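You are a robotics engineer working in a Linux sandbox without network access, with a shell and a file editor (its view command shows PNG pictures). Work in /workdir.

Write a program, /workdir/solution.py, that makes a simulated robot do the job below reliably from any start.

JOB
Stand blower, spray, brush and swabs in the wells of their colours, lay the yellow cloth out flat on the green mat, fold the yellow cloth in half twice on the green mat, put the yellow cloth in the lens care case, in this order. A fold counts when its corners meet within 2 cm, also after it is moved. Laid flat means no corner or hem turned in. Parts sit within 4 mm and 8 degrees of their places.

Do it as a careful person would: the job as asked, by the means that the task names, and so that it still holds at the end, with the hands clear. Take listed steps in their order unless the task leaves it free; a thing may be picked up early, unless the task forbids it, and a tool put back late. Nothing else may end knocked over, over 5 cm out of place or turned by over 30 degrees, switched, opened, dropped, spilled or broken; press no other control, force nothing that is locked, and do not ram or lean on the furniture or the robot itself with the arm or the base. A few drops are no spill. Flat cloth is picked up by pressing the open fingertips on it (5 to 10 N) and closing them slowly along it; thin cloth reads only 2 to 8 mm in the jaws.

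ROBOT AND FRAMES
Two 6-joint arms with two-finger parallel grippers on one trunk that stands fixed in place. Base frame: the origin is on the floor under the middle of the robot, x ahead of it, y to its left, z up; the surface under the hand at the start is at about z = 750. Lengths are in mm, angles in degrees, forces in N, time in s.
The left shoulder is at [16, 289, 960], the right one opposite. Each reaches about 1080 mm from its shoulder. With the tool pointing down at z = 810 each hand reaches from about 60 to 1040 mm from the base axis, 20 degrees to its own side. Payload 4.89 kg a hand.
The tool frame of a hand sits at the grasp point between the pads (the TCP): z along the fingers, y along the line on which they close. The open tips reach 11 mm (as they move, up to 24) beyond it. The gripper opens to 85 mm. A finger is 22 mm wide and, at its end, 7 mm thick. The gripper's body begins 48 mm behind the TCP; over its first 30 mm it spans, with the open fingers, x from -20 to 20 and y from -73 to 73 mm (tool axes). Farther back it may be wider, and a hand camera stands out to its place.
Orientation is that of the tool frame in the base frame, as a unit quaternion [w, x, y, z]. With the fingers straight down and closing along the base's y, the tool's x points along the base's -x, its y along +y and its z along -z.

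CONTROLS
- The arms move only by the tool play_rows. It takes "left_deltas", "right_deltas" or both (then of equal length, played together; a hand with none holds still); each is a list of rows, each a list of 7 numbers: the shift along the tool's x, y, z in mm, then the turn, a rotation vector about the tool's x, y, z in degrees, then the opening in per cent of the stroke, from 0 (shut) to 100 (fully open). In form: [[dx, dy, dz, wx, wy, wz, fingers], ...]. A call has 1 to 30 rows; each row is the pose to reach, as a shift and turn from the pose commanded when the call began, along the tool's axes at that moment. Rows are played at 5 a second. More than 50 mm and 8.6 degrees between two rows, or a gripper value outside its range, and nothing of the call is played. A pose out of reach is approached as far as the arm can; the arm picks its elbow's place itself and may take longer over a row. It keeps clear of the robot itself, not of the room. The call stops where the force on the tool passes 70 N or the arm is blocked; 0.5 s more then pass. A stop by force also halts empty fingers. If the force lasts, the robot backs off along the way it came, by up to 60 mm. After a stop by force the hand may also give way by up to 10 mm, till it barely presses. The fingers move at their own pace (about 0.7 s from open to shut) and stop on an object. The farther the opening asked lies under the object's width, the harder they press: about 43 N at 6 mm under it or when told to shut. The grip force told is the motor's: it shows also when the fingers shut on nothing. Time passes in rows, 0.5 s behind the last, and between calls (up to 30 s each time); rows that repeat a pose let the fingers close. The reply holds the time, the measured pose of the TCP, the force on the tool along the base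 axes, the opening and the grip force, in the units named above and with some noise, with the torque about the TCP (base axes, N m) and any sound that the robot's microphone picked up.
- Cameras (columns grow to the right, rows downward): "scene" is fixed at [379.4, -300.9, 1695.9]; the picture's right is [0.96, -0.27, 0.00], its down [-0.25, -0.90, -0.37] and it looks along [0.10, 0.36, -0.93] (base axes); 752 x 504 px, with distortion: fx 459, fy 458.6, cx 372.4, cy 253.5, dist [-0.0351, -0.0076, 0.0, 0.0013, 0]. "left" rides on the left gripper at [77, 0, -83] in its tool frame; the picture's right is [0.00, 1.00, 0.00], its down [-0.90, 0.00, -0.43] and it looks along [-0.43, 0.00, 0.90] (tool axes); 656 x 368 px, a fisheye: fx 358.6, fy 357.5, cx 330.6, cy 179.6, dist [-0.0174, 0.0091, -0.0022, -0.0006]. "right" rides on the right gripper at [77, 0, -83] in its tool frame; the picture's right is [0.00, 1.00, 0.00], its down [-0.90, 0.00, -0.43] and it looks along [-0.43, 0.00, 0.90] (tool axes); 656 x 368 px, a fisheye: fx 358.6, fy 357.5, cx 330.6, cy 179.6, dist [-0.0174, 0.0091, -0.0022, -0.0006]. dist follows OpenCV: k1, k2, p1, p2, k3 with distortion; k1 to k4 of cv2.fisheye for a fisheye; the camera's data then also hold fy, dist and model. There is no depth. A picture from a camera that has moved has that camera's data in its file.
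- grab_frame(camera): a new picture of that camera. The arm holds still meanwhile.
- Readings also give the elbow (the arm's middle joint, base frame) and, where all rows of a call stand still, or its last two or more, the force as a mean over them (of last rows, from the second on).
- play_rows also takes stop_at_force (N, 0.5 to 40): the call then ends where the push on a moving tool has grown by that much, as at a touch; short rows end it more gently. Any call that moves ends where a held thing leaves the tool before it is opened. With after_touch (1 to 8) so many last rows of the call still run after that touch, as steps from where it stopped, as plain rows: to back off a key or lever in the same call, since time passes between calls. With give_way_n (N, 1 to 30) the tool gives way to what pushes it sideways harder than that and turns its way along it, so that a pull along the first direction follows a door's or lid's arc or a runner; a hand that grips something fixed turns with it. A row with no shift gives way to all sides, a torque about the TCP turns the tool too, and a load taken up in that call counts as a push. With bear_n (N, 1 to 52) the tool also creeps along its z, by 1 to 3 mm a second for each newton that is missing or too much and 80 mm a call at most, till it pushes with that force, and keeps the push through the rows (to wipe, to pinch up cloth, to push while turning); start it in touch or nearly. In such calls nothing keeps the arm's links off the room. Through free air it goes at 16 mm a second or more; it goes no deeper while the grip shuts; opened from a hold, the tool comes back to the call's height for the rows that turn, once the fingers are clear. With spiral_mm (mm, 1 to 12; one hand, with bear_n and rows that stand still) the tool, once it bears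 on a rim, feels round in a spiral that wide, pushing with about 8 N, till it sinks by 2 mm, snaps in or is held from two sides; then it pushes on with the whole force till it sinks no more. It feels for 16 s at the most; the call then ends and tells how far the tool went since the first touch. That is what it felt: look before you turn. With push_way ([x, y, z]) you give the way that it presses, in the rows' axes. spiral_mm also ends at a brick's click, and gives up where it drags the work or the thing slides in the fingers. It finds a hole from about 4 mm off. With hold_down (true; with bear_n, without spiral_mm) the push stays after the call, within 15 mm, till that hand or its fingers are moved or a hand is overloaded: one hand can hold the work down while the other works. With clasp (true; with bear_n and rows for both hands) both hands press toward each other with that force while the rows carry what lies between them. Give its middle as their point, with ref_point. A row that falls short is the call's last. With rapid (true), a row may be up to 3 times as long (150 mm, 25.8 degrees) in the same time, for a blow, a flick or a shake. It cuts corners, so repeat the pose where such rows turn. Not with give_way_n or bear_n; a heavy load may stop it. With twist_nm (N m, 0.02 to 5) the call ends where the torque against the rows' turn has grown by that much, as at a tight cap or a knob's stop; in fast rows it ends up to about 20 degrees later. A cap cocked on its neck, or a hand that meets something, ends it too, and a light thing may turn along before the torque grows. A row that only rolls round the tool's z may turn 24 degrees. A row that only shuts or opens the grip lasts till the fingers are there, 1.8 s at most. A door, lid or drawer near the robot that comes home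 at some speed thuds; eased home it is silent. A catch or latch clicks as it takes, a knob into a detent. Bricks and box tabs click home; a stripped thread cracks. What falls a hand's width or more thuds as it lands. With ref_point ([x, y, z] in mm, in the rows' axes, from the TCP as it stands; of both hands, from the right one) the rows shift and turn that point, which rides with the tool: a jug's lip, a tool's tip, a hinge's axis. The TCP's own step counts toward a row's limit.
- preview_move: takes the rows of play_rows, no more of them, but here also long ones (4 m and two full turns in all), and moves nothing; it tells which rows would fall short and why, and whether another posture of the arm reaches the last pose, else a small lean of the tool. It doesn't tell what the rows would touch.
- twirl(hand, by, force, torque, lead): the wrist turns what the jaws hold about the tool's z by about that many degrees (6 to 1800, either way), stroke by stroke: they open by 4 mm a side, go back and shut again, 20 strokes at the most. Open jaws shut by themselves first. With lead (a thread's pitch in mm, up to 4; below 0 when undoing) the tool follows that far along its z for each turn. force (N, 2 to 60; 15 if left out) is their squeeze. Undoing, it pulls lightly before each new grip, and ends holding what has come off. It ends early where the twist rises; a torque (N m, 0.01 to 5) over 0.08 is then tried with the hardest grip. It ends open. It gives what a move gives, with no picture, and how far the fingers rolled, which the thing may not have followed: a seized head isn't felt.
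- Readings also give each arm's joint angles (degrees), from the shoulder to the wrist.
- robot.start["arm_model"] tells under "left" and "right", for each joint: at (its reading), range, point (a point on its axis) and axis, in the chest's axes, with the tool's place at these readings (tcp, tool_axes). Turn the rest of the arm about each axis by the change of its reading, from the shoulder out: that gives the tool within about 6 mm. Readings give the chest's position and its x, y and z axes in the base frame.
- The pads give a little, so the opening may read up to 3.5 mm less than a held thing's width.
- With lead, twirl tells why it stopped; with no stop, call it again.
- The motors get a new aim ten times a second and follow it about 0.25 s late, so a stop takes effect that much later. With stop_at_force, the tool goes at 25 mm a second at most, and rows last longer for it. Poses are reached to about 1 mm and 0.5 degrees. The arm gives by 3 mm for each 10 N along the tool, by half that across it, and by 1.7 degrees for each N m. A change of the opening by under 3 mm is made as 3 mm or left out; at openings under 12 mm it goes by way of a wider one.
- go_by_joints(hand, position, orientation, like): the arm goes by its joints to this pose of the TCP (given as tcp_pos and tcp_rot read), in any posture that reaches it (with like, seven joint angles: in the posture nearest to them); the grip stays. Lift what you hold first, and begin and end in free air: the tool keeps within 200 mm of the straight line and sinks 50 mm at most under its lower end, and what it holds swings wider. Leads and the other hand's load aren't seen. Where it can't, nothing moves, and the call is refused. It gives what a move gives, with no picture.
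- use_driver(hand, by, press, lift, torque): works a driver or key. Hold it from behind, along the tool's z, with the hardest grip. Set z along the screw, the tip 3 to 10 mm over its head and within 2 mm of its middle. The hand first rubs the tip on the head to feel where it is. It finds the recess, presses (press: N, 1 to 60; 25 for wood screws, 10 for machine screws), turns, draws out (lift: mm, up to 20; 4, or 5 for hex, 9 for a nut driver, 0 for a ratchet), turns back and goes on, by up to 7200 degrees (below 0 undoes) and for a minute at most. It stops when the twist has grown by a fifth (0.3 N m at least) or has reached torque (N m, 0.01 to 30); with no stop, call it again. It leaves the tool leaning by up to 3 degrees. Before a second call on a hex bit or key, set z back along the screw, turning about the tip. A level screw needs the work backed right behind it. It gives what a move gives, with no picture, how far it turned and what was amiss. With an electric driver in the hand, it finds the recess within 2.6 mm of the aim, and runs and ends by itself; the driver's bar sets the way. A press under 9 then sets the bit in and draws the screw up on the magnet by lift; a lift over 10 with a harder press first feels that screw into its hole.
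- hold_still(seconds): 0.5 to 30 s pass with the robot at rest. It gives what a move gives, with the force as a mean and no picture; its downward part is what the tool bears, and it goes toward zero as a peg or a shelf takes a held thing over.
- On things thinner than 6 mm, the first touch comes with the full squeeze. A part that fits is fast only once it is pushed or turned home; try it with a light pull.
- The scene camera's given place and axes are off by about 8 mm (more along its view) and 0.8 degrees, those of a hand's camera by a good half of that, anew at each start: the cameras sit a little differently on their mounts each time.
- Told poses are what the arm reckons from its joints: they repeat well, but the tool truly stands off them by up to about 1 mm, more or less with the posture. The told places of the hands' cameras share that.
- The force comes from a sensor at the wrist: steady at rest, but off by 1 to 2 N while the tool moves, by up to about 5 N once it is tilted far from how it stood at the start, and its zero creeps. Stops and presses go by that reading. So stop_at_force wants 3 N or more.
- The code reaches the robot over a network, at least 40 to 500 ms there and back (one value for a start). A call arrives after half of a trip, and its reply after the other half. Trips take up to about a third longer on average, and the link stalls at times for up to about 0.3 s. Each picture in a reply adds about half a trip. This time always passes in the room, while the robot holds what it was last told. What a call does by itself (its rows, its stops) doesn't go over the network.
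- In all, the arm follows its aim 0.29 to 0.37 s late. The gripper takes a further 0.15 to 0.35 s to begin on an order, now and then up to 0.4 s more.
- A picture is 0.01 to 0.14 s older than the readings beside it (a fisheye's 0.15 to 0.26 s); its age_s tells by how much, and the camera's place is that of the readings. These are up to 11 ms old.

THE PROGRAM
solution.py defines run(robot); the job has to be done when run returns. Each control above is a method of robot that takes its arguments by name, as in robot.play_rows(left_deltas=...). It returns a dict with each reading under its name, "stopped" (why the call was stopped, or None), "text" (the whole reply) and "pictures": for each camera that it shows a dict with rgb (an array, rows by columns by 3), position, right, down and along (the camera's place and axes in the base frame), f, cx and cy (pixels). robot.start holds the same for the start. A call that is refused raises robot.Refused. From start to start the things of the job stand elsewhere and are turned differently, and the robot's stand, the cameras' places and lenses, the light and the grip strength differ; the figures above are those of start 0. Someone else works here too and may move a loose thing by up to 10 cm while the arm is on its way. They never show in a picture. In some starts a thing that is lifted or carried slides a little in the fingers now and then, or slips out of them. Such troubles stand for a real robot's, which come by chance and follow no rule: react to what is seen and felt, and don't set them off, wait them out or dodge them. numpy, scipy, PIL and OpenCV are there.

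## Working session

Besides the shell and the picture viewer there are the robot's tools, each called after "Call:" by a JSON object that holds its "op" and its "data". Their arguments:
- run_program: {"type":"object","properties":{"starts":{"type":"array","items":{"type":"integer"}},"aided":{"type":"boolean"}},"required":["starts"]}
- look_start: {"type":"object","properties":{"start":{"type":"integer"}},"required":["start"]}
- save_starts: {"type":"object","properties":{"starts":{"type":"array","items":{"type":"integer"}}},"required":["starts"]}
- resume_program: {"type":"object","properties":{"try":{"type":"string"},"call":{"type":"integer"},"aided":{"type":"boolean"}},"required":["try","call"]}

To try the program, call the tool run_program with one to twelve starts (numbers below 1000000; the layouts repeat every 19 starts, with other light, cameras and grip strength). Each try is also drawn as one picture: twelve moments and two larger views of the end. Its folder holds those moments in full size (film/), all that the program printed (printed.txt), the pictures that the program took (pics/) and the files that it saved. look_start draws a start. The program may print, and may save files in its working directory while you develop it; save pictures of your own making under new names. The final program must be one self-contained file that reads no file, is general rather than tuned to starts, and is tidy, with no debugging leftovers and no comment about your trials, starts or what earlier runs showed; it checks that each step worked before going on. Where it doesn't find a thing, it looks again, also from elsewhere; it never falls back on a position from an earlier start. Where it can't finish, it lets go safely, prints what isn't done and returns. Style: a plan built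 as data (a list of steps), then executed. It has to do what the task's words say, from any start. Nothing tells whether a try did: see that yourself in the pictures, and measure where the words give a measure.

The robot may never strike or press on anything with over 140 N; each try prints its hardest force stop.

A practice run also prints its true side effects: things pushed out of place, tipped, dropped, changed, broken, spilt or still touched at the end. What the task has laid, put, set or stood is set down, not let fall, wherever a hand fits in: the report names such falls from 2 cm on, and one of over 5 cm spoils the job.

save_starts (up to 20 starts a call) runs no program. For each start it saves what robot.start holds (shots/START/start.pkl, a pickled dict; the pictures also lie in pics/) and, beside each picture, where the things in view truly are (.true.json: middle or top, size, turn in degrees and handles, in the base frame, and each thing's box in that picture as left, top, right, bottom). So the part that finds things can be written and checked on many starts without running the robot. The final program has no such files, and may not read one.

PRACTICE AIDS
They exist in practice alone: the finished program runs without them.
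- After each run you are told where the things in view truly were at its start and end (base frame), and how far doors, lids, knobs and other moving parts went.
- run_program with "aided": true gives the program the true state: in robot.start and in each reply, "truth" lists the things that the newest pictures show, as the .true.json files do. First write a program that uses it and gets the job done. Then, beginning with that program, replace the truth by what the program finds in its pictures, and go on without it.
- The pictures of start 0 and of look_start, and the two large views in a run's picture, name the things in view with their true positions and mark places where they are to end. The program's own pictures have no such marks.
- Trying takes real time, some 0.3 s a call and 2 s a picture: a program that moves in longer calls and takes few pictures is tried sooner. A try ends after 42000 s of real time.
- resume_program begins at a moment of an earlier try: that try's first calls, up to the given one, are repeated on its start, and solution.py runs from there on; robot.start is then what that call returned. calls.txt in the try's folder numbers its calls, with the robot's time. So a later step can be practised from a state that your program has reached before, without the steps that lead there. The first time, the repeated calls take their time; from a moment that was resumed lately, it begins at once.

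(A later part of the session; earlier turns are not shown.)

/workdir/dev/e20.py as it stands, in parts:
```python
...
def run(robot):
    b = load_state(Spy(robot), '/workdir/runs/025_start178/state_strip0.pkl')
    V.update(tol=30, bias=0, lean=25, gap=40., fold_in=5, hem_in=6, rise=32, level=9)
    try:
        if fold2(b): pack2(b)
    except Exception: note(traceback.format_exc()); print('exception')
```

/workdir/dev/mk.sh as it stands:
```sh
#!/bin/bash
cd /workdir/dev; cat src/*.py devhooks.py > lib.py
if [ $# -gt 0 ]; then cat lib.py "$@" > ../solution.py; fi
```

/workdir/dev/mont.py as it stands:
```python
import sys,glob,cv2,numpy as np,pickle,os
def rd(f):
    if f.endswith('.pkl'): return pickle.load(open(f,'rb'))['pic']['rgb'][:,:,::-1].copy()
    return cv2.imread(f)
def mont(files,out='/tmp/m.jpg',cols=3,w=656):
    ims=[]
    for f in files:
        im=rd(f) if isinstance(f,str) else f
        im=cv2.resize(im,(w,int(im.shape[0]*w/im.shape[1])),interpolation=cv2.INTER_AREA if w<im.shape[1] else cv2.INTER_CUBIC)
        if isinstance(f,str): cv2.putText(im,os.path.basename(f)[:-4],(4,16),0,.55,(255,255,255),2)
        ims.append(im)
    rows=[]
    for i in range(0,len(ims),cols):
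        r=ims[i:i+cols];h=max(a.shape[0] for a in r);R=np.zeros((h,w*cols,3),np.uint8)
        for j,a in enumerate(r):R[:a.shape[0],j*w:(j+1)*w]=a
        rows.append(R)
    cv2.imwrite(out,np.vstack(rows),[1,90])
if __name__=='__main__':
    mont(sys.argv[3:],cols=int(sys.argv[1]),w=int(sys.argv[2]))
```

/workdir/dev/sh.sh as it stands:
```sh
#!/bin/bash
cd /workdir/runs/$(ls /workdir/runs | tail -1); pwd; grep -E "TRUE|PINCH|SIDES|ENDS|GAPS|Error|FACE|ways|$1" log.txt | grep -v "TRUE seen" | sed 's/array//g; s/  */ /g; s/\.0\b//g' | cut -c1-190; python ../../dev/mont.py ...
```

```bash
cd /workdir; wc -l dev/src/*.py dev/devhooks.py; cat dev/src/50_cloth.py
```

```text
   219 dev/src/10_camera.py
   541 dev/src/20_vision.py
   179 dev/src/30_motion.py
   608 dev/src/40_items.py
   573 dev/src/50_cloth.py
    56 dev/src/90_main.py
    64 dev/devhooks.py
  2240 total


# ---------------------------------------------------------------- handling cloth

TABLE_EDGE = MAT_SIZE[0] / 2 + 6     # from the middle of the mat
HOME_Y = -14.0
# The way of the fingertips, ahead and up in shares of the hanging length, on which cloth lies down without a kink.
TRAIL = np.array([(0, 1), (0.3, 0.87), (0.5, 0.74), (0.77, 0.5), (0.95, 0.26), (1.03, 0.1)])


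class Spoiled(Exception):
    """The cloth is out of shape and has to be laid out anew."""


def cloth_home(bench):
    return bench.on_mat(0, HOME_Y)


def search_cloth(bench):
    """Roughly where the cloth is, from views of the whole work place."""
    plans = [Plan(view, bench.mat.middle, 650, TABLE_Z + 10, 5.0) for view in bench.overview()]
    patch = largest_patch(np.any([is_colour(p.rgb, 'yellow') & p.seen for p in plans], axis=0))
    if patch.sum() < 120:
        raise Trouble('the yellow cloth is not in sight')
    return plans[0].xy[patch].mean(axis=0)


def see_cloth(bench, near):
    """The cloth from above: with both hands' cameras where both arms reach, else with the nearer one."""
    rig = bench.rig
    for attempt, height in enumerate((1200, 1320, 1250, 1350)):
        near = search_cloth(bench) if attempt == 2 else near
        poses = {hand: camera_over(near + [0, OUTWARD[hand] * 130], height, 0.0, 0.3 * (height - TABLE_Z)) for hand in HANDS}
        if all(rig.reaches(hand, pose) for hand, pose in poses.items()) and norm(near - bench.mat.middle) < 170:
            rig.move({hand: rig.over(hand, pose, CLEAR_Z) for hand, pose in poses.items()}, hold=2)
            views = [rig.view(hand) for hand in HANDS]
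        else:
            hand = HANDS[int(near[1] < 0)]
            bench.park(other(hand))
            views = [bench.look_at(hand, near, height)]
        level = CASE_FLOOR_Z if in_case(bench, near) else MAT_Z
        cloth = find_cloth(views, near, level)
        if cloth:
            bench.cloth = cloth
            note_cloth(cloth)
            return cloth
        part = find_cloth(views[:1], near, level, whole=False)
        near = part.middle if part else near
    raise Trouble('the yellow cloth cannot be seen as a whole')


def tip_of(pose):
    return pose.pos + tip_reach(pose.gap) * rotation(pose).apply([0, 0, 1])


def standing(pose, xy, level):
    """A pose shifted so that its fingertips are over a place, with their lowest corner at a level."""
    axes = rotation(pose).as_matrix()
    middle = level + np.abs(axes[2, :2]) @ [11, pose.gap / 2 + 7]
    return pose._replace(pos=at(xy, middle) - tip_reach(pose.gap) * axes[:, 2])


def touch_down(rig, grips, force, level=MAT_Z):
    """Presses open fingertips on the cloth, at the grips' places."""
    touches = {hand: standing(grip, grip.pos, level) for hand, grip in grips.items()}
    height = min(CLEAR_Z, *(rig.aim[hand].pos[2] for hand in grips))
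    rig.move({hand: rig.over(hand, backed(pose, 45), height) for hand, pose in touches.items()})
    rig.move({hand: [backed(pose, 7)] for hand, pose in touches.items()}, step=20, hold=1)
    rig.move({hand: [rig.aim[hand]] for hand in grips}, hold=5, bear_n=force)


def shut_on_cloth(rig, hands, force, shut=0.0):
    """Shuts the pressing fingers slowly and lifts them a little; True if each hand has cloth."""
    try:
        rig.move({hand: [rig.changed(hand, gap=max(rig.aim[hand].gap * k / 4, shut)) for k in (3, 2, 1, 0)] for hand in hands},
                 bear_n=force)
        pressed = [rig.width(hand) for hand in hands]
        rig.move({hand: [rig.changed(hand, 14)] for hand in hands}, hold=2)
    except Slipped:
        return False
    note('PINCH', pressed, [rig.width(hand) for hand in hands])
    return all(rig.pinches(hand) for hand in hands)


def pinch(rig, grips, level=MAT_Z):
    touch_down(rig, grips, 7, level)
    if shut_on_cloth(rig, grips, 7):
        return True
    release(rig, grips, 40, level)
    return False


def release(rig, hands, gap, level=MAT_Z, height=3):
    """Lets cloth go with the fingertips at a small height over it, and draws back."""
    rig.move({hand: [standing(rig.aim[hand], tip_of(rig.aim[hand]), level + height)] for hand in hands}, step=15)
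    rig.move({hand: [rig.changed(hand, gap=gap)] for hand in hands}, hold=2)
    rig.move({hand: [backed(rig.aim[hand], 25), backed(rig.aim[hand], 70)] for hand in hands}, step=25)


def give_up_hold(bench):
    """After a slip or a stop: lays on the mat what a hand still holds, and clears the hands."""
    rig = bench.rig
    for hand in HANDS:
        rig.sync(hand)
    holders = [hand for hand in HANDS if rig.pinches(hand)][:1]
    with contextlib.suppress(Slipped, Blocked):
        for hand in holders:
            free = other(hand)
            rig.go(free, rig.changed(free, gap=30.0), hold=2)
            rig.go(free, rig.changed(free, pos=rig.aim[free].pos + [0, OUTWARD[free] * 60, 30]), step=20)
            bench.park(free)
            over_mat = rig.changed(hand, pos=at(bench.on_mat(-60, 0), 1030), lean=(0.0, 0.0))
            rig.go(hand, *rig.over(hand, over_mat, 1030), over_mat._replace(pos=at(bench.on_mat(70, 0), 800)), step=30)
            release(rig, [hand], 40)
            return
    clear_hands(bench)


def together(*stations):
    """Paths for each hand from a row of poses for all of them."""
    return {hand: [station[hand] for station in stations] for hand in stations[0]}


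# ---------------------------------------------------------------- laying the cloth flat

def free_grip(bench, xy, gap, *later):
    """A hand and a pose to pinch at a place, from which it also reaches some later places."""
    rig = bench.rig
    options = [(hand, Pose(at(xy, CLEAR_Z), yaw, gap)) for hand in HANDS for yaw in (0.0, 45.0, -45.0, 90.0, -90.0)]
    options = [(hand, pose) for hand, pose in options
               if all(rig.reaches(hand, pose._replace(pos=at(p, CLEAR_Z))) for p in (xy, *later))]
    if not options:
        raise Trouble('the yellow cloth is out of reach')
    return max(options, key=lambda o: min(hand_clearance(bench, xy, o[1].yaw), 30) - 0.01 * abs(o[1].yaw)
               + 0.001 * OUTWARD[o[0]] * xy[1])


def inside_point(cloth, way, depth=22):
    """The place well inside the outline that lies farthest along a direction."""
    contour = cloth.outline.astype(np.float32)
    places = cloth.middle + grid((180, 4), (180, 4))
    depths = np.array([cv2.pointPolygonTest(contour, place, True) for place in places.tolist()])
    places = places[depths >= min(depth, depths.max())]
    return places[(places @ way).argmax()]


def tow(bench, cloth):
    """Draws the cloth by its leading end on to the middle of the mat."""
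    rig = bench.rig
    shift = cloth_home(bench) - cloth.outline.mean(axis=0)
    xy = inside_point(cloth, shift)
    hand, grip = free_grip(bench, xy, 44.0, xy + shift)
    bench.park(other(hand))
    if not pinch(rig, {hand: grip}):
        return cloth.middle
    rig.go(hand, rig.changed(hand, pos=at(xy + shift * 0.1, 800)), rig.changed(hand, pos=at(xy + shift, 795)), step=20)
    release(rig, [hand], 50)
    return cloth_home(bench)


def hang_out(bench, cloth, choice):
    """Lifts the cloth by one place so that it falls open, and trails it on to the mat."""
    rig = bench.rig
    boxed = in_case(bench, cloth.middle)
    corners = sorted(cloth.corners, key=trueness, reverse=True)
    if boxed or not corners:
        xy = inside_point(cloth, bench.case.middle - cloth.middle, 45)
    else:
        corner = corners[choice % len(corners)]
        xy = corner.tip + unit(corner.inward) * 22
    start, end = bench.on_mat(-20, -170), bench.on_mat(-20, 110)
    hand, grip = free_grip(bench, xy, 36.0, start, end)
    bench.park(other(hand))
    if not pinch(rig, {hand: grip}, CASE_FLOOR_Z if boxed else MAT_Z):
        return cloth.middle
    stations = [(xy, 1130), (start, 1130), (start, 1080), (end, 800)]
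    rig.go(hand, *[rig.changed(hand, pos=at(*station)) for station in stations], step=25)
    release(rig, [hand], 42)
    return cloth_home(bench)


def trueness(corner):
    """How likely a pointed place is one of the cloth's own corners, not the end of a fold."""
    return np.exp(-((corner.angle - 85) / 45) ** 2) / (1 + max(corner.rise - 0.5, 0) / 3)


def hem_grips(bench, first, second, lay):
    """Grips on the two ends of a hem that will lead along the heading `lay`, and the turn that this takes."""
    outward = heading(second.tip - first.tip) - 90
    turn = wrap(lay - outward)
    ends = dict(zip(HANDS, (second, first) if unit(lay)[0] > 0 else (first, second)))
    grips = {}
    for hand, corner in ends.items():
        square = outward + (135 if corner is first else -135)
        skew = np.clip(wrap(corner.inward - square), -22, 22)
        depth = 21 if corner.angle > 65 else 30
        grips[hand] = Pose(at(corner.tip + unit(corner.inward) * depth, CLEAR_Z),
                           bench.mat.angle - 90 * OUTWARD[hand] - turn + skew, 34.0)
    apart = norm(grips['left'].pos - grips['right'].pos)
    fits = abs(turn) < 115 and apart > 115 and all(bench.rig.reaches(hand, grip) for hand, grip in grips.items())
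    return (grips, turn) if fits else None


def waviness(line):
    """How much a line turns in all, either way."""
    steps = np.diff(line[5:-5:6], axis=0)
    return np.abs(wrap(np.diff([heading(step) for step in steps]))).sum()


def best_hem(bench, cloth, tried):
    """The grips, turn and laying direction for the two corners that most likely end one hem."""
    options = []
    for first, second in itertools.permutations(cloth.corners, 2):
        chord = second.tip - first.tip
        if norm(chord) > CLOTH_SIDE + 14:
            continue
        edge = cloth.outline.take(first.index + np.arange((second.index - first.index) % len(cloth.outline)), axis=0, mode='wrap')
        skews = [wrap(first.inward - heading(chord) - 45), wrap(second.inward - heading(chord) - 135)]
        merit = (trueness(first) + trueness(second) + 0.25 * ramp(norm(chord), 150, 240) + 0.15 * ramp(norm(chord), 228, 240)
                 - np.abs(skews).sum() / 340 - min(waviness(edge), 400) / 300
                 - sum(norm(first.tip - a) + norm(second.tip - b) < 70 for a, b in tried))
        for way, cost in ((0, 0.0), (180, 0.1)):
            lay = bench.mat.angle + way
            if found := hem_grips(bench, first, second, lay):
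                options.append((merit - cost - abs(found[1]) / 1500, *found, lay, (first.tip, second.tip)))
    note('hems', [(round(float(o[0]), 2), int(o[2]), int(o[3]), np.int32(o[4]).tolist()) for o in sorted(options, key=lambda o: -o[0])[:4]])
    return max(options, key=lambda option: option[0], default=None)


def spread(bench, grips, turn, lay):
    """Lifts the pinched hem, draws it taut and trails the cloth out over the mat, a little too far."""
    rig = bench.rig
    home, way = cloth_home(bench), unit(lay)
    begin = {hand: rig.aim[hand] for hand in HANDS}
    middle, span = (begin['left'].pos + begin['right'].pos)[:2] / 2, norm(begin['left'].pos - begin['right'].pos)
    across = bench.mat.angle + 90

    def holding(xy, z, apart, share=1.0):
        side = unit(across - turn * (1 - share)) * apart / 2
        return {hand: Pose(at(xy + OUTWARD[hand] * side, z),
                           share * (across - 90 - 90 * OUTWARD[hand]) + (1 - share) * begin[hand].yaw, 0.0) for hand in HANDS}

    hanging, slack = home - way * 60, np.clip(span - 8, 150, 195)
    rig.move(together(*[holding(middle + (hanging - middle) * k, 830 + 240 * k, span + (slack - span) * k, k)
                        for k in np.linspace(0, 1, 7)]), step=35, hold=1)
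    rig.move(together(holding(hanging, 1070, 330)), step=4, stop_at_force=3)
    span = norm(rig.pos('left') - rig.pos('right')) - 3
    note('TAUT', span, rig.width('left'), rig.width('right'), 'lay', lay)
    if not all(rig.pinches(hand) for hand in HANDS):
        raise Slipped('the yellow cloth')
    end = home + way * 118
    if way[0] > 0:
        back = home - way * (TABLE_EDGE + 19)
        stations = [(hanging, 1070), (back, 1060), (back, 830), (back + way * 40, 800), (end - way * 30, 797)]
    else:
        back = home - way * 125
        while not all(rig.reaches(hand, pose) for hand, pose in holding(back, 1030, span).items()):
            back = back + way * 10
        stations = [(back, 1030), *[(back + way * ahead, MAT_Z + 24 + rise) for ahead, rise in TRAIL[:-1] * 212]]
    rig.move(together(*[holding(xy, z, span) for xy, z in stations], holding(end, 788, span)), step=25)
    release(rig, HANDS, 44, height=10)
    bench.ridge = int(np.sign(way[0]))


def smooth(bench, cloth):
    """Draws the cloth to the middle of the mat, away from the hem that was held, so that the ridge there is pulled flat."""
    rig, lead = bench.rig, -bench.ridge
    grips, ends = {}, {}
    for hand in HANDS:
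        corner = corner_of(cloth, lead, OUTWARD[hand])
        shift = bench.on_mat(lead * 132, OUTWARD[hand] * CLOTH_SIDE / 2 + HOME_Y) - corner
        shift[0] = lead * np.clip(lead * shift[0], 14, V['drag'])
        shift[1] = np.clip(shift[1], -abs(shift[0]) / 2, abs(shift[0]) / 2)
        if V['along']:
            place = corner - turned([lead * V['press'], OUTWARD[hand] * 28], cloth.angle)
            grips[hand] = Pose(at(place, CLEAR_Z), cloth.angle, 24.0)
        else:
            place = corner - turned([lead * (V['press'] - 28), OUTWARD[hand] * 26], cloth.angle)
            grips[hand] = Pose(at(place, CLEAR_Z), cloth.angle - 90 * OUTWARD[hand], 56.0)
        ends[hand] = place + shift
        note('DRAW', hand, corner, shift)
    touch_down(rig, grips, V['force'])
    rig.move({hand: [rig.changed(hand, pos=at(ends[hand], rig.aim[hand].pos[2]))] for hand in HANDS}, step=2.5, hold=1, bear_n=V['force'])
    rig.move({hand: [rig.changed(hand, 45)] for hand in HANDS}, step=20)


def is_spread(cloth):
    tips = np.array([c.tip for c in cloth.corners if abs(c.angle - 90) < 28]).reshape(-1, 2)
    return len(tips) >= 3 and cloth.size.min() > 205 and cloth.size.max() < 270 and cloth.area > 0.8 * CLOTH_SIDE ** 2


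def can_smooth(bench, cloth):
    """Whether the cloth lies square and open, with a sound hem and room to draw it on the side away from its ridge."""
    lead = -bench.ridge
    corners = [corner_near(cloth, box_corner(cloth, lead, side), 22) for side in (-1, 1)]
    return (is_spread(cloth) and abs(cloth.angle - bench.mat.angle) < 25 and cloth.area > 0.92 * CLOTH_SIDE ** 2
            and all(corner and abs(corner.angle - 90) < 15 for corner in corners)
            and norm(corners[0].tip - corners[1].tip) > CLOTH_SIDE - 12
            and (turned(cloth.outline - bench.mat.middle, -bench.mat.angle)[:, 0] * lead).max() < 129)


def is_on_mat(bench, cloth):
    return box_distance(cloth.outline, bench.mat.middle, MAT_SIZE, bench.mat.angle).max() < 2


def lay_flat(bench):
    near = bench.cloth.middle if bench.cloth else bench.heap.mean(axis=0) if len(bench.heap) else search_cloth(bench)
    tried, stale, widest, draws = [], 0, 0.0, 0
    for attempt in range(ROUNDS):
        cloth = see_cloth(bench, near)
        to_smooth = draws > 0 and can_smooth(bench, cloth)
        if is_flat(cloth, 0 if to_smooth else V['allow'] * max(attempt - 3, 0)) and is_on_mat(bench, cloth):
            return
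        stale, widest = (0, cloth.area) if cloth.area > 1.04 * widest else (stale + 1, widest)
        near = cloth_home(bench)
        try:
            if in_case(bench, cloth.middle):
                near = hang_out(bench, cloth, attempt)
            elif norm(cloth.outline.mean(axis=0) - near) > 110:
                near = tow(bench, cloth)
            elif to_smooth:
                draws, stale = draws - 1, stale - 1
                smooth(bench, cloth)
            elif (stale < 4 or is_spread(cloth)) and (hem := best_hem(bench, cloth, tried)):
                _, grips, turn, lay, ends = hem
                tried = tried[-1:] + [ends]
                if pinch(bench.rig, grips):
                    spread(bench, grips, turn, lay)
                    tried, draws = [], 2
            else:
                near, stale, widest = hang_out(bench, cloth, attempt), 0, 0.0
        except (Slipped, Blocked) as mishap:
            note('MISHAP', mishap)
            give_up_hold(bench)
    raise Trouble('the yellow cloth does not lie flat')


# ---------------------------------------------------------------- folding

def box_corner(cloth, x, y):
    return cloth.middle + turned(cloth.size / 2 * [x, y], cloth.angle)


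def corner_of(cloth, x, y):
    """The outline's corner by a corner of its rectangle."""
    corner = corner_near(cloth, box_corner(cloth, x, y), 22)
    return corner.tip if corner else box_corner(cloth, x, y)


def edge_along(cloth, start, way):
    """Where a line from a place inside the cloth crosses its outline."""
    offsets = cloth.outline - start
    ahead = offsets[(offsets @ way > 0) & (np.abs(cross(way, offsets)) < 9)] @ way
    if not len(ahead):
        raise Spoiled
    return start + way * np.median(ahead)


def is_strip(cloth):
    return (np.abs(cloth.size - [CLOTH_SIDE / 2, CLOTH_SIDE]) < [V.get('tol', 14), 16]).all() and cloth.area > 0.86 * cloth.size.prod()


def is_packet(cloth):
    return (np.abs(cloth.size - CLOTH_SIDE / 2) < V.get('tol', 24)).all() and cloth.area > 0.8 * cloth.size.prod()


def still_there(bench, grips):
    """Goes over some grips and looks whether the cloth's outline is where it was last seen."""
    rig, cloth = bench.rig, bench.cloth
    rig.move({hand: rig.over(hand, backed(standing(grip, grip.pos, MAT_Z), 130), CLEAR_Z) for hand, grip in grips.items()}, hold=2)
    for hand, grip in grips.items():
        plan = Plan(rig.view(hand), grip.pos, 110, MAT_Z + 2, 2.0)
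        inside = np.zeros(plan.seen.shape, np.uint8)
        cv2.fillPoly(inside, [np.int32((cloth.outline - plan.origin)[:, ::-1] / plan.step)], 1)
        differs = np.where(inside, is_colour(plan.rgb, 'green'), is_colour(plan.rgb, 'yellow')) & plan.seen
        differs = ndimage.binary_opening(differs, np.ones((7, 7)))
        note('differs', differs.sum() * 4)
        if differs.sum() * plan.step ** 2 > 600:
            return False
    return True


def facing(left, right, gap, lean):
    """Grips on the two ends of a line, closing across it, with the cameras outward and the fingers leaning inward."""
    side = heading(left - right)
    return {hand: Pose(at(xy, CLEAR_Z), side - 90 - 90 * OUTWARD[hand], gap, -OUTWARD[hand] * unit(side) * lean)
            for hand, xy in zip(HANDS, (left, right))}


def drape(bench, slant, middle, thickness):
    """Lifts what both hands pinch till it hangs in half, combs it over the table's edge and lays it down, fold foremost."""
    rig = bench.rig
    begin = {hand: rig.aim[hand] for hand in HANDS}
    left, right = (tip_of(begin[hand])[:2] for hand in HANDS)
    turn = heading(left - right) - 90

    def holding(xy, rise, angle):
        half = unit(angle + 90) * norm(left - right) / 2
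        return {hand: standing(pose._replace(yaw=pose.yaw + angle - turn, lean=turned(pose.lean, angle - turn)),
                               xy + OUTWARD[hand] * half, MAT_Z + rise) for hand, pose in begin.items()}

    square = bench.mat.angle
    end = middle + unit(square + slant) * 44
    run = (end - bench.on_mat(-TABLE_EDGE - 22, 0)) @ unit(square) / unit(slant / 2)[0]
    out = end - unit(square + slant / 2) * run
    rig.move(together(holding((left + right) / 2, 132, turn)), step=20)
    rig.move(together(holding(out, 132, square)), step=25, hold=2)
    spy(rig, 'right'); note('GAPS hanging', gaps(ct('hanging')))
    rig.move(together(*[holding(out + unit(square + slant * share / 2) * run * share, rise, square + slant * share)
                        for share, rise in ((0, 62), (0.26, 32), (0.5, 23), (0.75, 18), (1, 7 + thickness))]), step=15, hold=1)
    note('GAPS held', gaps(ct('held')), [rig.width(h) for h in HANDS])
    release(rig, HANDS, 30, height=thickness)
    return see_cloth(bench, middle)


def fold_once(bench):
    """Drapes the cloth from the middles of its side hems and lays it slanted, the lower hem standing out a little."""
    for gap in (40.0, 46.0, 52.0, 42.0):
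        cloth = bench.cloth
        if not is_flat(cloth, 14):
            raise Spoiled
        middles = []
        for hand in HANDS:
            near, far = (corner_of(cloth, x, OUTWARD[hand]) for x in (-1, 1))
            ahead = bench.ridge * (CLOTH_SIDE - norm(far - near)) / 2 - (V['expose'] + 4) / 2
            middles.append((near + far) / 2 + turned([ahead, -OUTWARD[hand] * 16], cloth.angle))
        grips = facing(*middles, gap, 0)
        if still_there(bench, grips) and pinch(bench.rig, grips):
            break
        see_cloth(bench, cloth.middle)
    else:
        raise Spoiled
    strip = drape(bench, V['slant'], bench.on_mat(0, -4), 4)
    note('GAPS fold1', gaps(ct('fold1')), strip.size, strip.angle)
    if not is_strip(strip):
        raise Spoiled


def crease_ends(strip):
    """The places on the strip's fold and on its hem between which it is folded again."""
    left, right = corner_of(strip, -1, 1), corner_of(strip, -1, -1)
    angle = heading(left - right) - 90
    middle = (left + right) / 2 + turned([60, V['bias']], angle)
    return edge_along(strip, middle, unit(angle)), edge_along(strip, middle, -unit(angle))


def fold_again(bench):
    """Drapes the strip from the middles of its fold and of its lower hem, which lifts the upper one with it."""
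    for gap in (40.0, 46.0, 52.0):
        strip = bench.cloth
        if not is_strip(strip):
            raise Spoiled
        fold, hem = crease_ends(strip)
        across = unit(heading(fold - hem))
        grips = facing(fold - across * (V['fold_in'] + 10), hem + across * (V['hem_in'] + 10), gap, V['lean'])
        if still_there(bench, grips) and pinch(bench.rig, grips):
            break
        see_cloth(bench, strip.middle)
    else:
        raise Spoiled
    packet = drape(bench, 0, bench.on_mat(-25, HOME_Y), 8)
    note('GAPS fold2', gaps(ct('fold2')), packet.size)
    if not is_packet(packet):
        raise Spoiled


def dab(bench, hand, packet, near, level):
    """Presses down the packet's corner by a place."""
    rig = bench.rig
    tip = min((corner_of(packet, x, y) for x in (-1, 1) for y in (-1, 1)), key=lambda xy: norm(xy - near))
    place = tip + unit(heading(packet.middle - tip)) * 13
    yaw = max(rig.yaws(hand, place, packet.angle, 90), key=lambda yaw: min(hand_clearance(bench, place, yaw), 30))
    touch_down(rig, {hand: Pose(at(place, CLEAR_Z), yaw, 0.0)}, 4, level + 12)
    note('DAB', rig.pos(hand), rig.force(hand))
    rig.go(hand, rig.changed(hand, 50), step=20)


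# ---------------------------------------------------------------- packing

# Balls round the gripper and its camera, in the tool's axes: x, y, z, radius.
HAND_BALLS = np.array([(0, 25, -10, 14), (0, -25, -10, 14), (0, 48, -58, 24), (0, -48, -58, 24),
                       (0, 0, -105, 48), (0, 0, -165, 48), (77, 0, -92, 32)], float)


def hand_room(bench, pose):
    """The room between a hand in any pose and the things that stand about."""
    balls = pose.pos + rotation(pose).apply(HAND_BALLS[:, :3])
    return min((np.min(np.hypot(np.maximum(norm(balls[:, :2] - place) - radius, 0), np.maximum(balls[:, 2] - top, 0)) - HAND_BALLS[:, 3])
                for place, radius, top in obstacles(bench)), default=100.0)


def tray_path(bench, way, roll):
    """Poses that comb the hanging packet over a wall of the tray and trail it out inside, along a heading."""
    wall = on_case(bench.case, TRAY_MIDDLE) - unit(way) * TRAY_SIZE[0] / 2
    return [standing(Pose(None, way + roll, 0.0), wall + unit(way) * ahead, CASE_FLOOR_Z + rise)
            for ahead, rise in ((-24, 150), (-24, 114), (15, 100), (60, 62), (105, 28), (141, 14))]


def tray_way(bench, hand, rolls):
    """The heading and the roll of the hand with which the packet is best laid in the tray."""
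    options = []
    for way, roll in itertools.product(wrap(bench.case.angle + np.array([0, 90, 180])), rolls):
        path = tray_path(bench, way, roll)
        if all(bench.rig.reaches(hand, pose) for pose in path):
            room = min(hand_room(bench, pose) for pose in path)
            options.append((min(room, 25) - 0.05 * abs(way) - 0.01 * abs(way + roll), way, roll))
    note('ways', np.round(options).tolist())
    if not options:
        raise Trouble('the lens care case is out of reach')
    return max(options)[1:]


def take_fold(rig, hand, edge, outward, yaw, inside=22, force=6):
    """Pinches a fold: one finger stays on the cloth inside it and the other sweeps in along the mat."""
    grip = Pose(at(edge + outward * (17 - inside), CLEAR_Z), yaw, 34.0)
    if force:
        touch_down(rig, {hand: grip}, force, MAT_Z + 4)
    else:
        low = standing(grip, grip.pos, MAT_Z + 5)
        rig.go(hand, *rig.over(hand, backed(low, 45), CLEAR_Z))
        rig.go(hand, low, step=15, hold=1)
    begin = rig.aim[hand]
    rig.go(hand, *[begin._replace(pos=begin.pos - at(outward * (34 - max(gap, 2)) / 2, 0), gap=gap)
                   for gap in (*np.repeat([29, 24, 18, 13], 2), 2, 0)], **(dict(bear_n=force) if force else {}))
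    rig.go(hand, rig.changed(hand, 3), hold=1)
    note('FOLD PINCH', rig.width(hand), rig.pos(hand))
    return rig.pinches(hand)


def pack(bench):
    """Takes the packet by the middle of its last fold and trails it into the tray."""
    rig, hand = bench.rig, 'left'
    bench.park(other(hand))
    locate_case(bench, hand)
    _, roll = tray_way(bench, hand, (-90, 90))
    for _ in range(4):
        packet = bench.cloth
        if not is_packet(packet):
            raise Spoiled
        bench.park(other(hand))
        outward = unit(packet.angle)
        edge = edge_along(packet, packet.middle, outward)
        if still_there(bench, {hand: Pose(at(edge, CLEAR_Z), packet.angle + roll, 34.0)}):
            if take_fold(rig, hand, edge, outward, packet.angle + roll, *V['take']):
                break
            release(rig, [hand], 40)
        see_cloth(bench, packet.middle)
    else:
        raise Spoiled
    begin, bench.busy = rig.aim[hand], hand
    rig.go(hand, *[standing(begin, begin.pos[:2] - outward * back, MAT_Z + rise) for back, rise in ((5, 35), (30, 90), (45, 150))],
           step=20, hold=2)
    spy(rig, hand); rig.view('scene'); note('GAPS hang', gaps(ct('hang')), rig.width(hand))
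    for looks in (True, False):
        path = tray_path(bench, tray_way(bench, hand, [roll])[0], roll)
        rig.go(hand, path[0], step=25, hold=2)
        if looks:
            bench.case = find_case([rig.view(hand), rig.view('scene')], bench.case.middle, 130) or bench.case
    rig.go(hand, *path[1:], step=12, hold=1); spy(rig, hand); note('GAPS laid', gaps(ct('laid')), rig.force(hand))
    bench.busy = None
    release(rig, [hand], 30, CASE_FLOOR_Z, 9)
    check_packed(bench)


def check_packed(bench):
    bench.park('right')
    tray = on_case(bench.case, TRAY_MIDDLE)
    view = bench.look_at('left', tray, 1080)
    case = locate_case(bench, 'left', view)
    bench.cloth = packet = find_cloth([view], tray, CASE_FLOOR_Z) or see_cloth(bench, tray)
    note_cloth(packet); note('GAPS tray', gaps(ct('tray')), packet.size)
    if not is_packet(packet) or box_distance(packet.outline, on_case(case, TRAY_MIDDLE), TRAY_SIZE, case.angle).max() > 0:
        raise Spoiled
```

Call:
{"op": "resume_program", "data": {"try": "025_start178", "call": 101, "aided": true}}

```text
start 178: the program ran to its end; ended at 242 s after 12 calls; force stops 0; side effects: lk cloth is still touched; picture: runs/029_start178/film.png
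truly, at the start (base frame, mm): lens care case middle [563.0, 177.0, 766.0], turned -19.0 degrees; orange air blower middle [471.0, -236.0, 799.0], turned 100.0 degrees; blue spray bottle middle [474.0, -469.0, 791.0], turned -47.0 degrees; green lens brush middle [466.0, -300.0, 794.0], turned 124.0 degrees; purple swab tube middle [518.0, -341.0, 787.0], turned -135.0 degrees; yellow cloth middle [618.0, -301.0, 767.0], its own corners [[630.0, -200.0, 751.0], [580.0, -280.0, 751.0], [547.0, -411.0, 751.0], [713.0, -287.0, 755.0]], 35% lying open; green mat top [544.0, 10.0, 752.0], turned -90.0 degrees; lens care case top [551.0, 142.0, 757.0], turned -19.0 degrees; lens cap middle [783.0, -433.0, 822.0], turned -78.0 degrees; focus ring middle [792.0, -431.0, 822.0], turned to 20.0 degrees (shut 0.0, open 120.0); console power button middle [824.0, 57.0, 788.0], slid to -0.0 (shut 0.0, open 2.0); tilt foot middle [826.0, -356.0, 857.0], turned -77.0 degrees; rubber foot middle [831.0, -222.0, 868.0], turned -78.0 degrees; rubber foot middle [880.0, -445.0, 868.0], turned -78.0 degrees; red video plug middle [526.0, -703.0, 756.0], turned 0.0 degrees; white power plug middle [483.0, -703.0, 755.0], turned 0.0 degrees
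truly, at the end (base frame, mm): lens care case middle [562.0, 325.0, 765.0], turned -19.0 degrees; orange air blower middle [471.0, -236.0, 799.0], turned 100.0 degrees; blue spray bottle middle [474.0, -469.0, 791.0], turned -47.0 degrees; green lens brush middle [466.0, -300.0, 794.0], turned 124.0 degrees; purple swab tube middle [518.0, -341.0, 787.0], turned -135.0 degrees; yellow cloth middle [540.0, 4.0, 764.0], its own corners [[548.0, -114.0, 756.0], [570.0, -118.0, 753.0], [438.0, 79.0, 759.0], [441.0, 63.0, 757.0]], 44% lying open; green mat top [544.0, 10.0, 752.0], turned -90.0 degrees; lens care case top [550.0, 290.0, 756.0], turned -19.0 degrees; console power button middle [824.0, 57.0, 788.0], slid to -0.0 (shut 0.0, open 2.0); rubber foot middle [831.0, -222.0, 868.0], turned -78.0 degrees; dust filter middle [915.0, -175.0, 817.0], turned -78.0 degrees; games console middle [958.0, 165.0, 777.0], turned -90.0 degrees
truly, parts that move: focus ring turns from 0 (shut) to 120 (open) degrees: 20 at the start, 20 to 20 on the way, 20 at the end; console power button slides from 0 (shut) to 2 (open) mm: -0 at the start, -0 to -0 on the way, -0 at the end
```

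```bash
cd /workdir; dev/sh.sh "TAUT|bear" 4 480; tail -20 runs/029_start178/log.txt | cut -c1-250
```

```text
/workdir/runs/029_start178
[0 0|3] ENDS [591.03 39.61] [489.48 -31.64]
[3 228.3|68] move None {'bear_n': 7} ('left', ([586.6, 35. , 778.1]), ([-0.9, 1.7, 8.8]), 39.6)
[4 231|114] move None {'bear_n': 7} ('left', ([586.3, 34.7, 779. ]), ([-2.7, 0.9, 8.7]), 4)
[5 232.3|133] PINCH [4] [2.6]
[7 233.6|158] TRUE tent [[571, -119, 761], [570, -118, 757], [436, 80, 756], [440, 77, 757]] open 0.45 top 801 sides [4, 239, 5, 236]
[9 237.5|234] move None {'bear_n': 7} ('right', ([493.8, -27. , 778.2]), ([-1.3, -1.2, 5.2]), 39.6)
[10 240.2|291] move None {'bear_n': 7} ('right', ([494.1, -27.6, 778.9]), ([-1.2, -1.1, 8. ]), 2.3)
[11 241.4|318] PINCH [2.3] [2.3]
[12 241.4|322] TRUE pinched [[548, -114, 756], [570, -118, 753], [438, 79, 759], [441, 63, 757]] open 0.44 top 802 sides [23, 237, 16, 207]
[12 241.4|322] SIDES [ 16. 23. 207. 237.]
[0 0.0|3] ENDS [591.03  39.61] [489.48 -31.64]
[1 224.6|26] move None {} ('left', array([611.1,  52.8, 841.1]), array([-0.4, -0.3,  0.1]), 39.3) ('right', array([469.9, -43.9, 840.2]), array([0.4, 0.1, 0.2]), 39.3)
[2 226.4|40] move None {} ('left', array([589. ,  36.9, 782.6]), array([-0.2,  0.1,  0.6]), 39.3)
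[3 228.3|68] move None {'bear_n': 7} ('left', array([586.6,  35. , 778.1]), array([-0.9,  1.7,  8.8]), 39.6)
[4 231.0|114] move None {'bear_n': 7} ('left', array([586.3,  34.7, 779. ]), array([-2.7,  0.9,  8.7]), 4.0)
[5 232.3|133] move None {} ('left', array([585.3,  34.6, 789.7]), array([-0.5, -0.1,  0.3]), 2.6)
[5 232.3|133] PINCH [4.0] [2.6]
[6 233.6|154] move None {} ('left', array([582.2,  31.5, 809.2]), array([-0.1, -0.2,  0.5]), 2.6)
[7 233.6|158] view right
[7 233.6|158] TRUE tent [[571, -119, 761], [570, -118, 757], [436, 80, 756], [440, 77, 757]] open 0.45 top 801.0 sides [4.0, 239.0, 5.0, 236.0]
[8 235.6|196] move None {} ('right', array([492.3, -28.8, 782.3]), array([-0.2, -0.1,  1.1]), 39.3)
[9 237.5|234] move None {'bear_n': 7} ('right', array([493.8, -27. , 778.2]), array([-1.3, -1.2,  5.2]), 39.6)
[10 240.2|291] move None {'bear_n': 7} ('right', array([494.1, -27.6, 778.9]), array([-1.2, -1.1,  8. ]), 2.3)
[11 241.4|318] move None {} ('right', array([494. , -27.6, 791. ]), array([ 0.3, -0.2, -0.3]), 2.3)
[11 241.4|318] PINCH [2.3] [2.3]
[12 241.4|322] view right
[12 241.4|322] TRUE pinched [[548, -114, 756], [570, -118, 753], [438, 79, 759], [441, 63, 757]] open 0.44 top 802.0 sides [23.0, 237.0, 16.0, 207.0]
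[12 241.4|322] SIDES [ 16.  23. 207. 237.]
```

View /tmp/m.jpg

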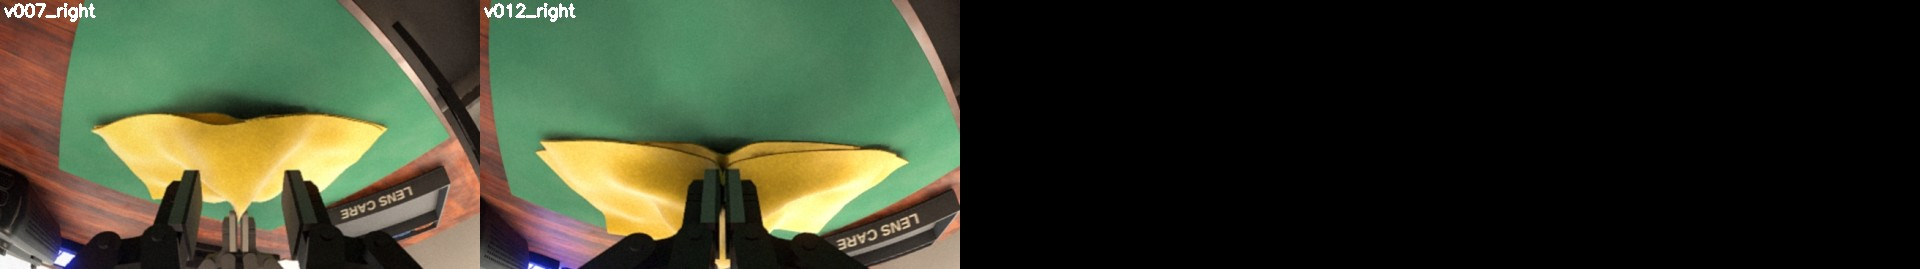

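```bash
cd /workdir/dev; sed -i 's/rise=32, level=9/rise=60, level=9/' e20.py; ./mk.sh e20.py; grep -n "rise=60" ../solution.py; grep -E "PINCH|TRUE|SIDES" ../runs/028_start178/log.txt | cut -c1-200 | head -12
```

```text
2313:    V.update(tol=30, bias=0, lean=25, gap=40., fold_in=5, hem_in=6, rise=60, level=9)
[5 232.2|105] PINCH [3.6] [3.3]
[6 232.2|108] TRUE fold pinched [[571, -123, 761], [570, -121, 757], [434, 80, 757], [438, 77, 758]] open 0.48 top 782.0 sides [5.0, 243.0, 5.0, 240.0]
[8 234.3|131] TRUE tent [[572, -112, 760], [570, -111, 757], [443, 77, 764], [445, 75, 764]] open 0.4 top 824.0 sides [4.0, 227.0, 3.0, 226.0]
[11 238.2|177] TRUE pressed [[572, -112, 761], [570, -111, 756], [443, 77, 765], [446, 75, 764]] open 0.38 top 824.0 sides [5.0, 227.0, 4.0, 226.0]
[13 242.2|223] PINCH [3.6] [3.6]
[14 242.2|225] TRUE pinched [[562, -108, 755], [564, -106, 753], [446, 66, 765], [448, 64, 765]] open 0.36 top 824.0 sides [3.0, 209.0, 3.0, 207.0]
[14 242.2|225] SIDES [  3.   3. 207. 209.]
[17 244.3|256] TRUE lifted [[536, -87, 759], [537, -83, 753], [451, 41, 753], [453, 40, 755]] open 0.31 top 837.0 sides [7.0, 151.0, 3.0, 152.0]
[17 244.3|256] SIDES [  3.   7. 151. 152.]
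[20 249.3|341] TRUE hanging [[383, -50, 791], [361, -35, 790], [332, -63, 802], [331, -57, 805]] open 0.15 top 910.0 sides [27.0, 42.0, 7.0, 54.0]
[21 254.6|427] TRUE held [[483, -54, 755], [477, -3, 768], [461, -60, 753], [461, -57, 755]] open 0.24 top 792.0 sides [53.0, 61.0, 4.0, 22.0]
[27 263.1|484] TRUE seen [[483, -54, 755], [477, -4, 768], [461, -59, 754], [459, -56, 755]] open 0.25 top 786.0 sides [52.0, 59.0, 4.0, 24.0]
```

Call:
{"op": "resume_program", "data": {"try": "025_start178", "call": 101, "aided": true}}

```text
start 178: the program ran to its end; ended at 304 s after 52 calls; force stops 0; side effects: none; picture: runs/030_start178/film.png
truly, at the start (base frame, mm): lens care case middle [563.0, 177.0, 766.0], turned -19.0 degrees; orange air blower middle [471.0, -236.0, 799.0], turned 100.0 degrees; blue spray bottle middle [474.0, -469.0, 791.0], turned -47.0 degrees; green lens brush middle [466.0, -300.0, 794.0], turned 124.0 degrees; purple swab tube middle [518.0, -341.0, 787.0], turned -135.0 degrees; yellow cloth middle [618.0, -301.0, 767.0], its own corners [[630.0, -200.0, 751.0], [580.0, -280.0, 751.0], [547.0, -411.0, 751.0], [713.0, -287.0, 755.0]], 35% lying open; green mat top [544.0, 10.0, 752.0], turned -90.0 degrees; lens care case top [551.0, 142.0, 757.0], turned -19.0 degrees; lens cap middle [783.0, -433.0, 822.0], turned -78.0 degrees; focus ring middle [792.0, -431.0, 822.0], turned to 20.0 degrees (shut 0.0, open 120.0); console power button middle [824.0, 57.0, 788.0], slid to -0.0 (shut 0.0, open 2.0); tilt foot middle [826.0, -356.0, 857.0], turned -77.0 degrees; rubber foot middle [831.0, -222.0, 868.0], turned -78.0 degrees; rubber foot middle [880.0, -445.0, 868.0], turned -78.0 degrees; red video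 plug middle [526.0, -703.0, 756.0], turned 0.0 degrees; white power plug middle [483.0, -703.0, 755.0], turned 0.0 degrees
truly, at the end (base frame, mm): lens care case middle [562.0, 325.0, 765.0], turned -19.0 degrees; orange air blower middle [471.0, -236.0, 799.0], turned 100.0 degrees; blue spray bottle middle [474.0, -469.0, 791.0], turned -47.0 degrees; green lens brush middle [466.0, -300.0, 794.0], turned 124.0 degrees; purple swab tube middle [518.0, -341.0, 787.0], turned -135.0 degrees; yellow cloth middle [549.0, 278.0, 762.0], its own corners [[500.0, 220.0, 758.0], [479.0, 235.0, 760.0], [483.0, 228.0, 768.0], [491.0, 225.0, 767.0]], 27% lying open; green mat top [544.0, 10.0, 752.0], turned -90.0 degrees; lens care case top [550.0, 290.0, 756.0], turned -19.0 degrees; white power plug middle [441.0, -703.0, 755.0], turned 0.0 degrees; white power plug middle [483.0, -703.0, 755.0], turned 0.0 degrees; red video plug middle [526.0, -703.0, 756.0], turned 0.0 degrees; remote control middle [770.0, 450.0, 759.0], turned -6.0 degrees; red video plug middle [568.0, -703.0, 756.0], turned 0.0 degrees; console power button middle [824.0, 57.0, 788.0], slid to -0.0 (shut 0.0, open 2.0); white power lead middle [462.0, -831.0, 753.0]
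truly, parts that move: focus ring turns from 0 (shut) to 120 (open) degrees: 20 at the start, 20 to 20 on the way, 20 at the end; console power button slides from 0 (shut) to 2 (open) mm: -0 at the start, -0 to -0 on the way, -0 at the end
```

```bash
cd /workdir; dev/sh.sh "TAUT" 5 384
```

```text
/workdir/runs/030_start178
[0 0|2] ENDS [591.03 39.61] [489.48 -31.64]
[5 232.7|141] PINCH [3.3] [2.6]
[7 234.7|177] TRUE tent [[572, -109, 760], [571, -108, 757], [445, 81, 764], [448, 78, 764]] open 0.39 top 829 sides [3, 227, 4, 224]
[11 242.6|284] PINCH [3.3] [3.3]
[12 242.6|287] TRUE pinched [[562, -106, 755], [565, -103, 753], [448, 66, 764], [450, 65, 764]] open 0.33 top 829 sides [5, 206, 2, 205]
[12 242.6|287] SIDES [ 2. 5. 205. 206.]
[14 246.8|365] TAUT 11.7 [-2. -1.3 0.5] [1.4 1.2 0. ] [2.6, 3.3]
[16 247.9|386] TRUE taut [[555, -99, 756], [558, -96, 753], [450, 58, 753], [452, 56, 755]] open 0.33 top 815 sides [5, 188, 3, 186]
[18 249.9|422] TRUE up [[509, -38, 793], [513, -11, 788], [474, -6, 796], [477, -5, 803]] open 0.14 top 908 sides [28, 40, 8, 47]
[18 249.9|422] GAPS up [28, 48, 47, 40, 39, 8]
[21 253.5|501] TRUE hanging [[376, -53, 795], [366, -39, 785], [345, -62, 791], [345, -55, 799]] open 0.13 top 908 sides [20, 32, 11, 31]
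[21 253.5|501] GAPS hanging [20, 33, 31, 32, 30, 11]
[23 257.3|573] TRUE comb [[413, -48, 769], [379, -6, 756], [374, -50, 735], [372, -51, 742]] open 0.22 top 802 sides [56, 49, 7, 49]
[23 257.3|573] GAPS comb [56, 52, 49, 49, 48, 7]
[25 259.9|628] TRUE held [[510, -47, 768], [473, -10, 766], [461, -54, 753], [462, -53, 755]] open 0.24 top 794 sides [52, 47, 2, 50]
[25 259.9|628] GAPS held [52, 52, 50, 47, 46, 2] [2.6, 3.3]
[31 269|711] TRUE fold2 [[508, -48, 770], [473, -7, 764], [461, -53, 753], [461, -52, 755]] open 0.26 top 779 sides [54, 49, 2, 49]
[31 269|711] GAPS fold2 [54, 50, 49, 49, 47, 2] [132.63 127.39]
[37 281.1|769] PINCH again 2.3 [-0.3 0.6 0.3]
[39 284.8|819] TRUE peel [[524, -50, 765], [489, -1, 757], [468, -54, 754], [473, -56, 755]] open 0.17 top 875 sides [61, 57, 5, 52]
[39 284.8|819] GAPS peel [61, 57, 52, 57, 57, 5] 2.3
[42 286.8|852] TRUE hang [[538, -33, 806], [509, -22, 795], [510, -40, 791], [515, -44, 797]] open 0.12 top 955 sides [33, 18, 9, 27]
[42 286.8|852] GAPS hang [33, 33, 27, 18, 23, 9] 2.3
[42 286.8|852] ways [[19, 26, -90], [9, 26, 90], [18, 116, -90], [5, -244, 90]]
[45 293.4|934] TRUE half [[450, 201, 768], [415, 212, 760], [410, 196, 761], [417, 192, 761]] open 0.21 top 864 sides [38, 17, 8, 35]
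[45 293.4|934] GAPS half [38, 41, 35, 17, 20, 8]
[47 296.5|984] TRUE laid [[501, 220, 758], [479, 235, 760], [484, 228, 768], [491, 225, 767]] open 0.26 top 780 sides [27, 12, 8, 14]
[47 296.5|984] GAPS laid [27, 21, 14, 12, 17, 8] [-1.3 -1.1 1.1]
[52 303.5|1056] TRUE tray [[500, 220, 758], [479, 235, 760], [483, 228, 768], [491, 225, 767]] open 0.27 top 780 sides [26, 11, 9, 14]
[52 303.5|1056] GAPS tray [26, 21, 14, 11, 17, 9] [143.25 130.49]
```

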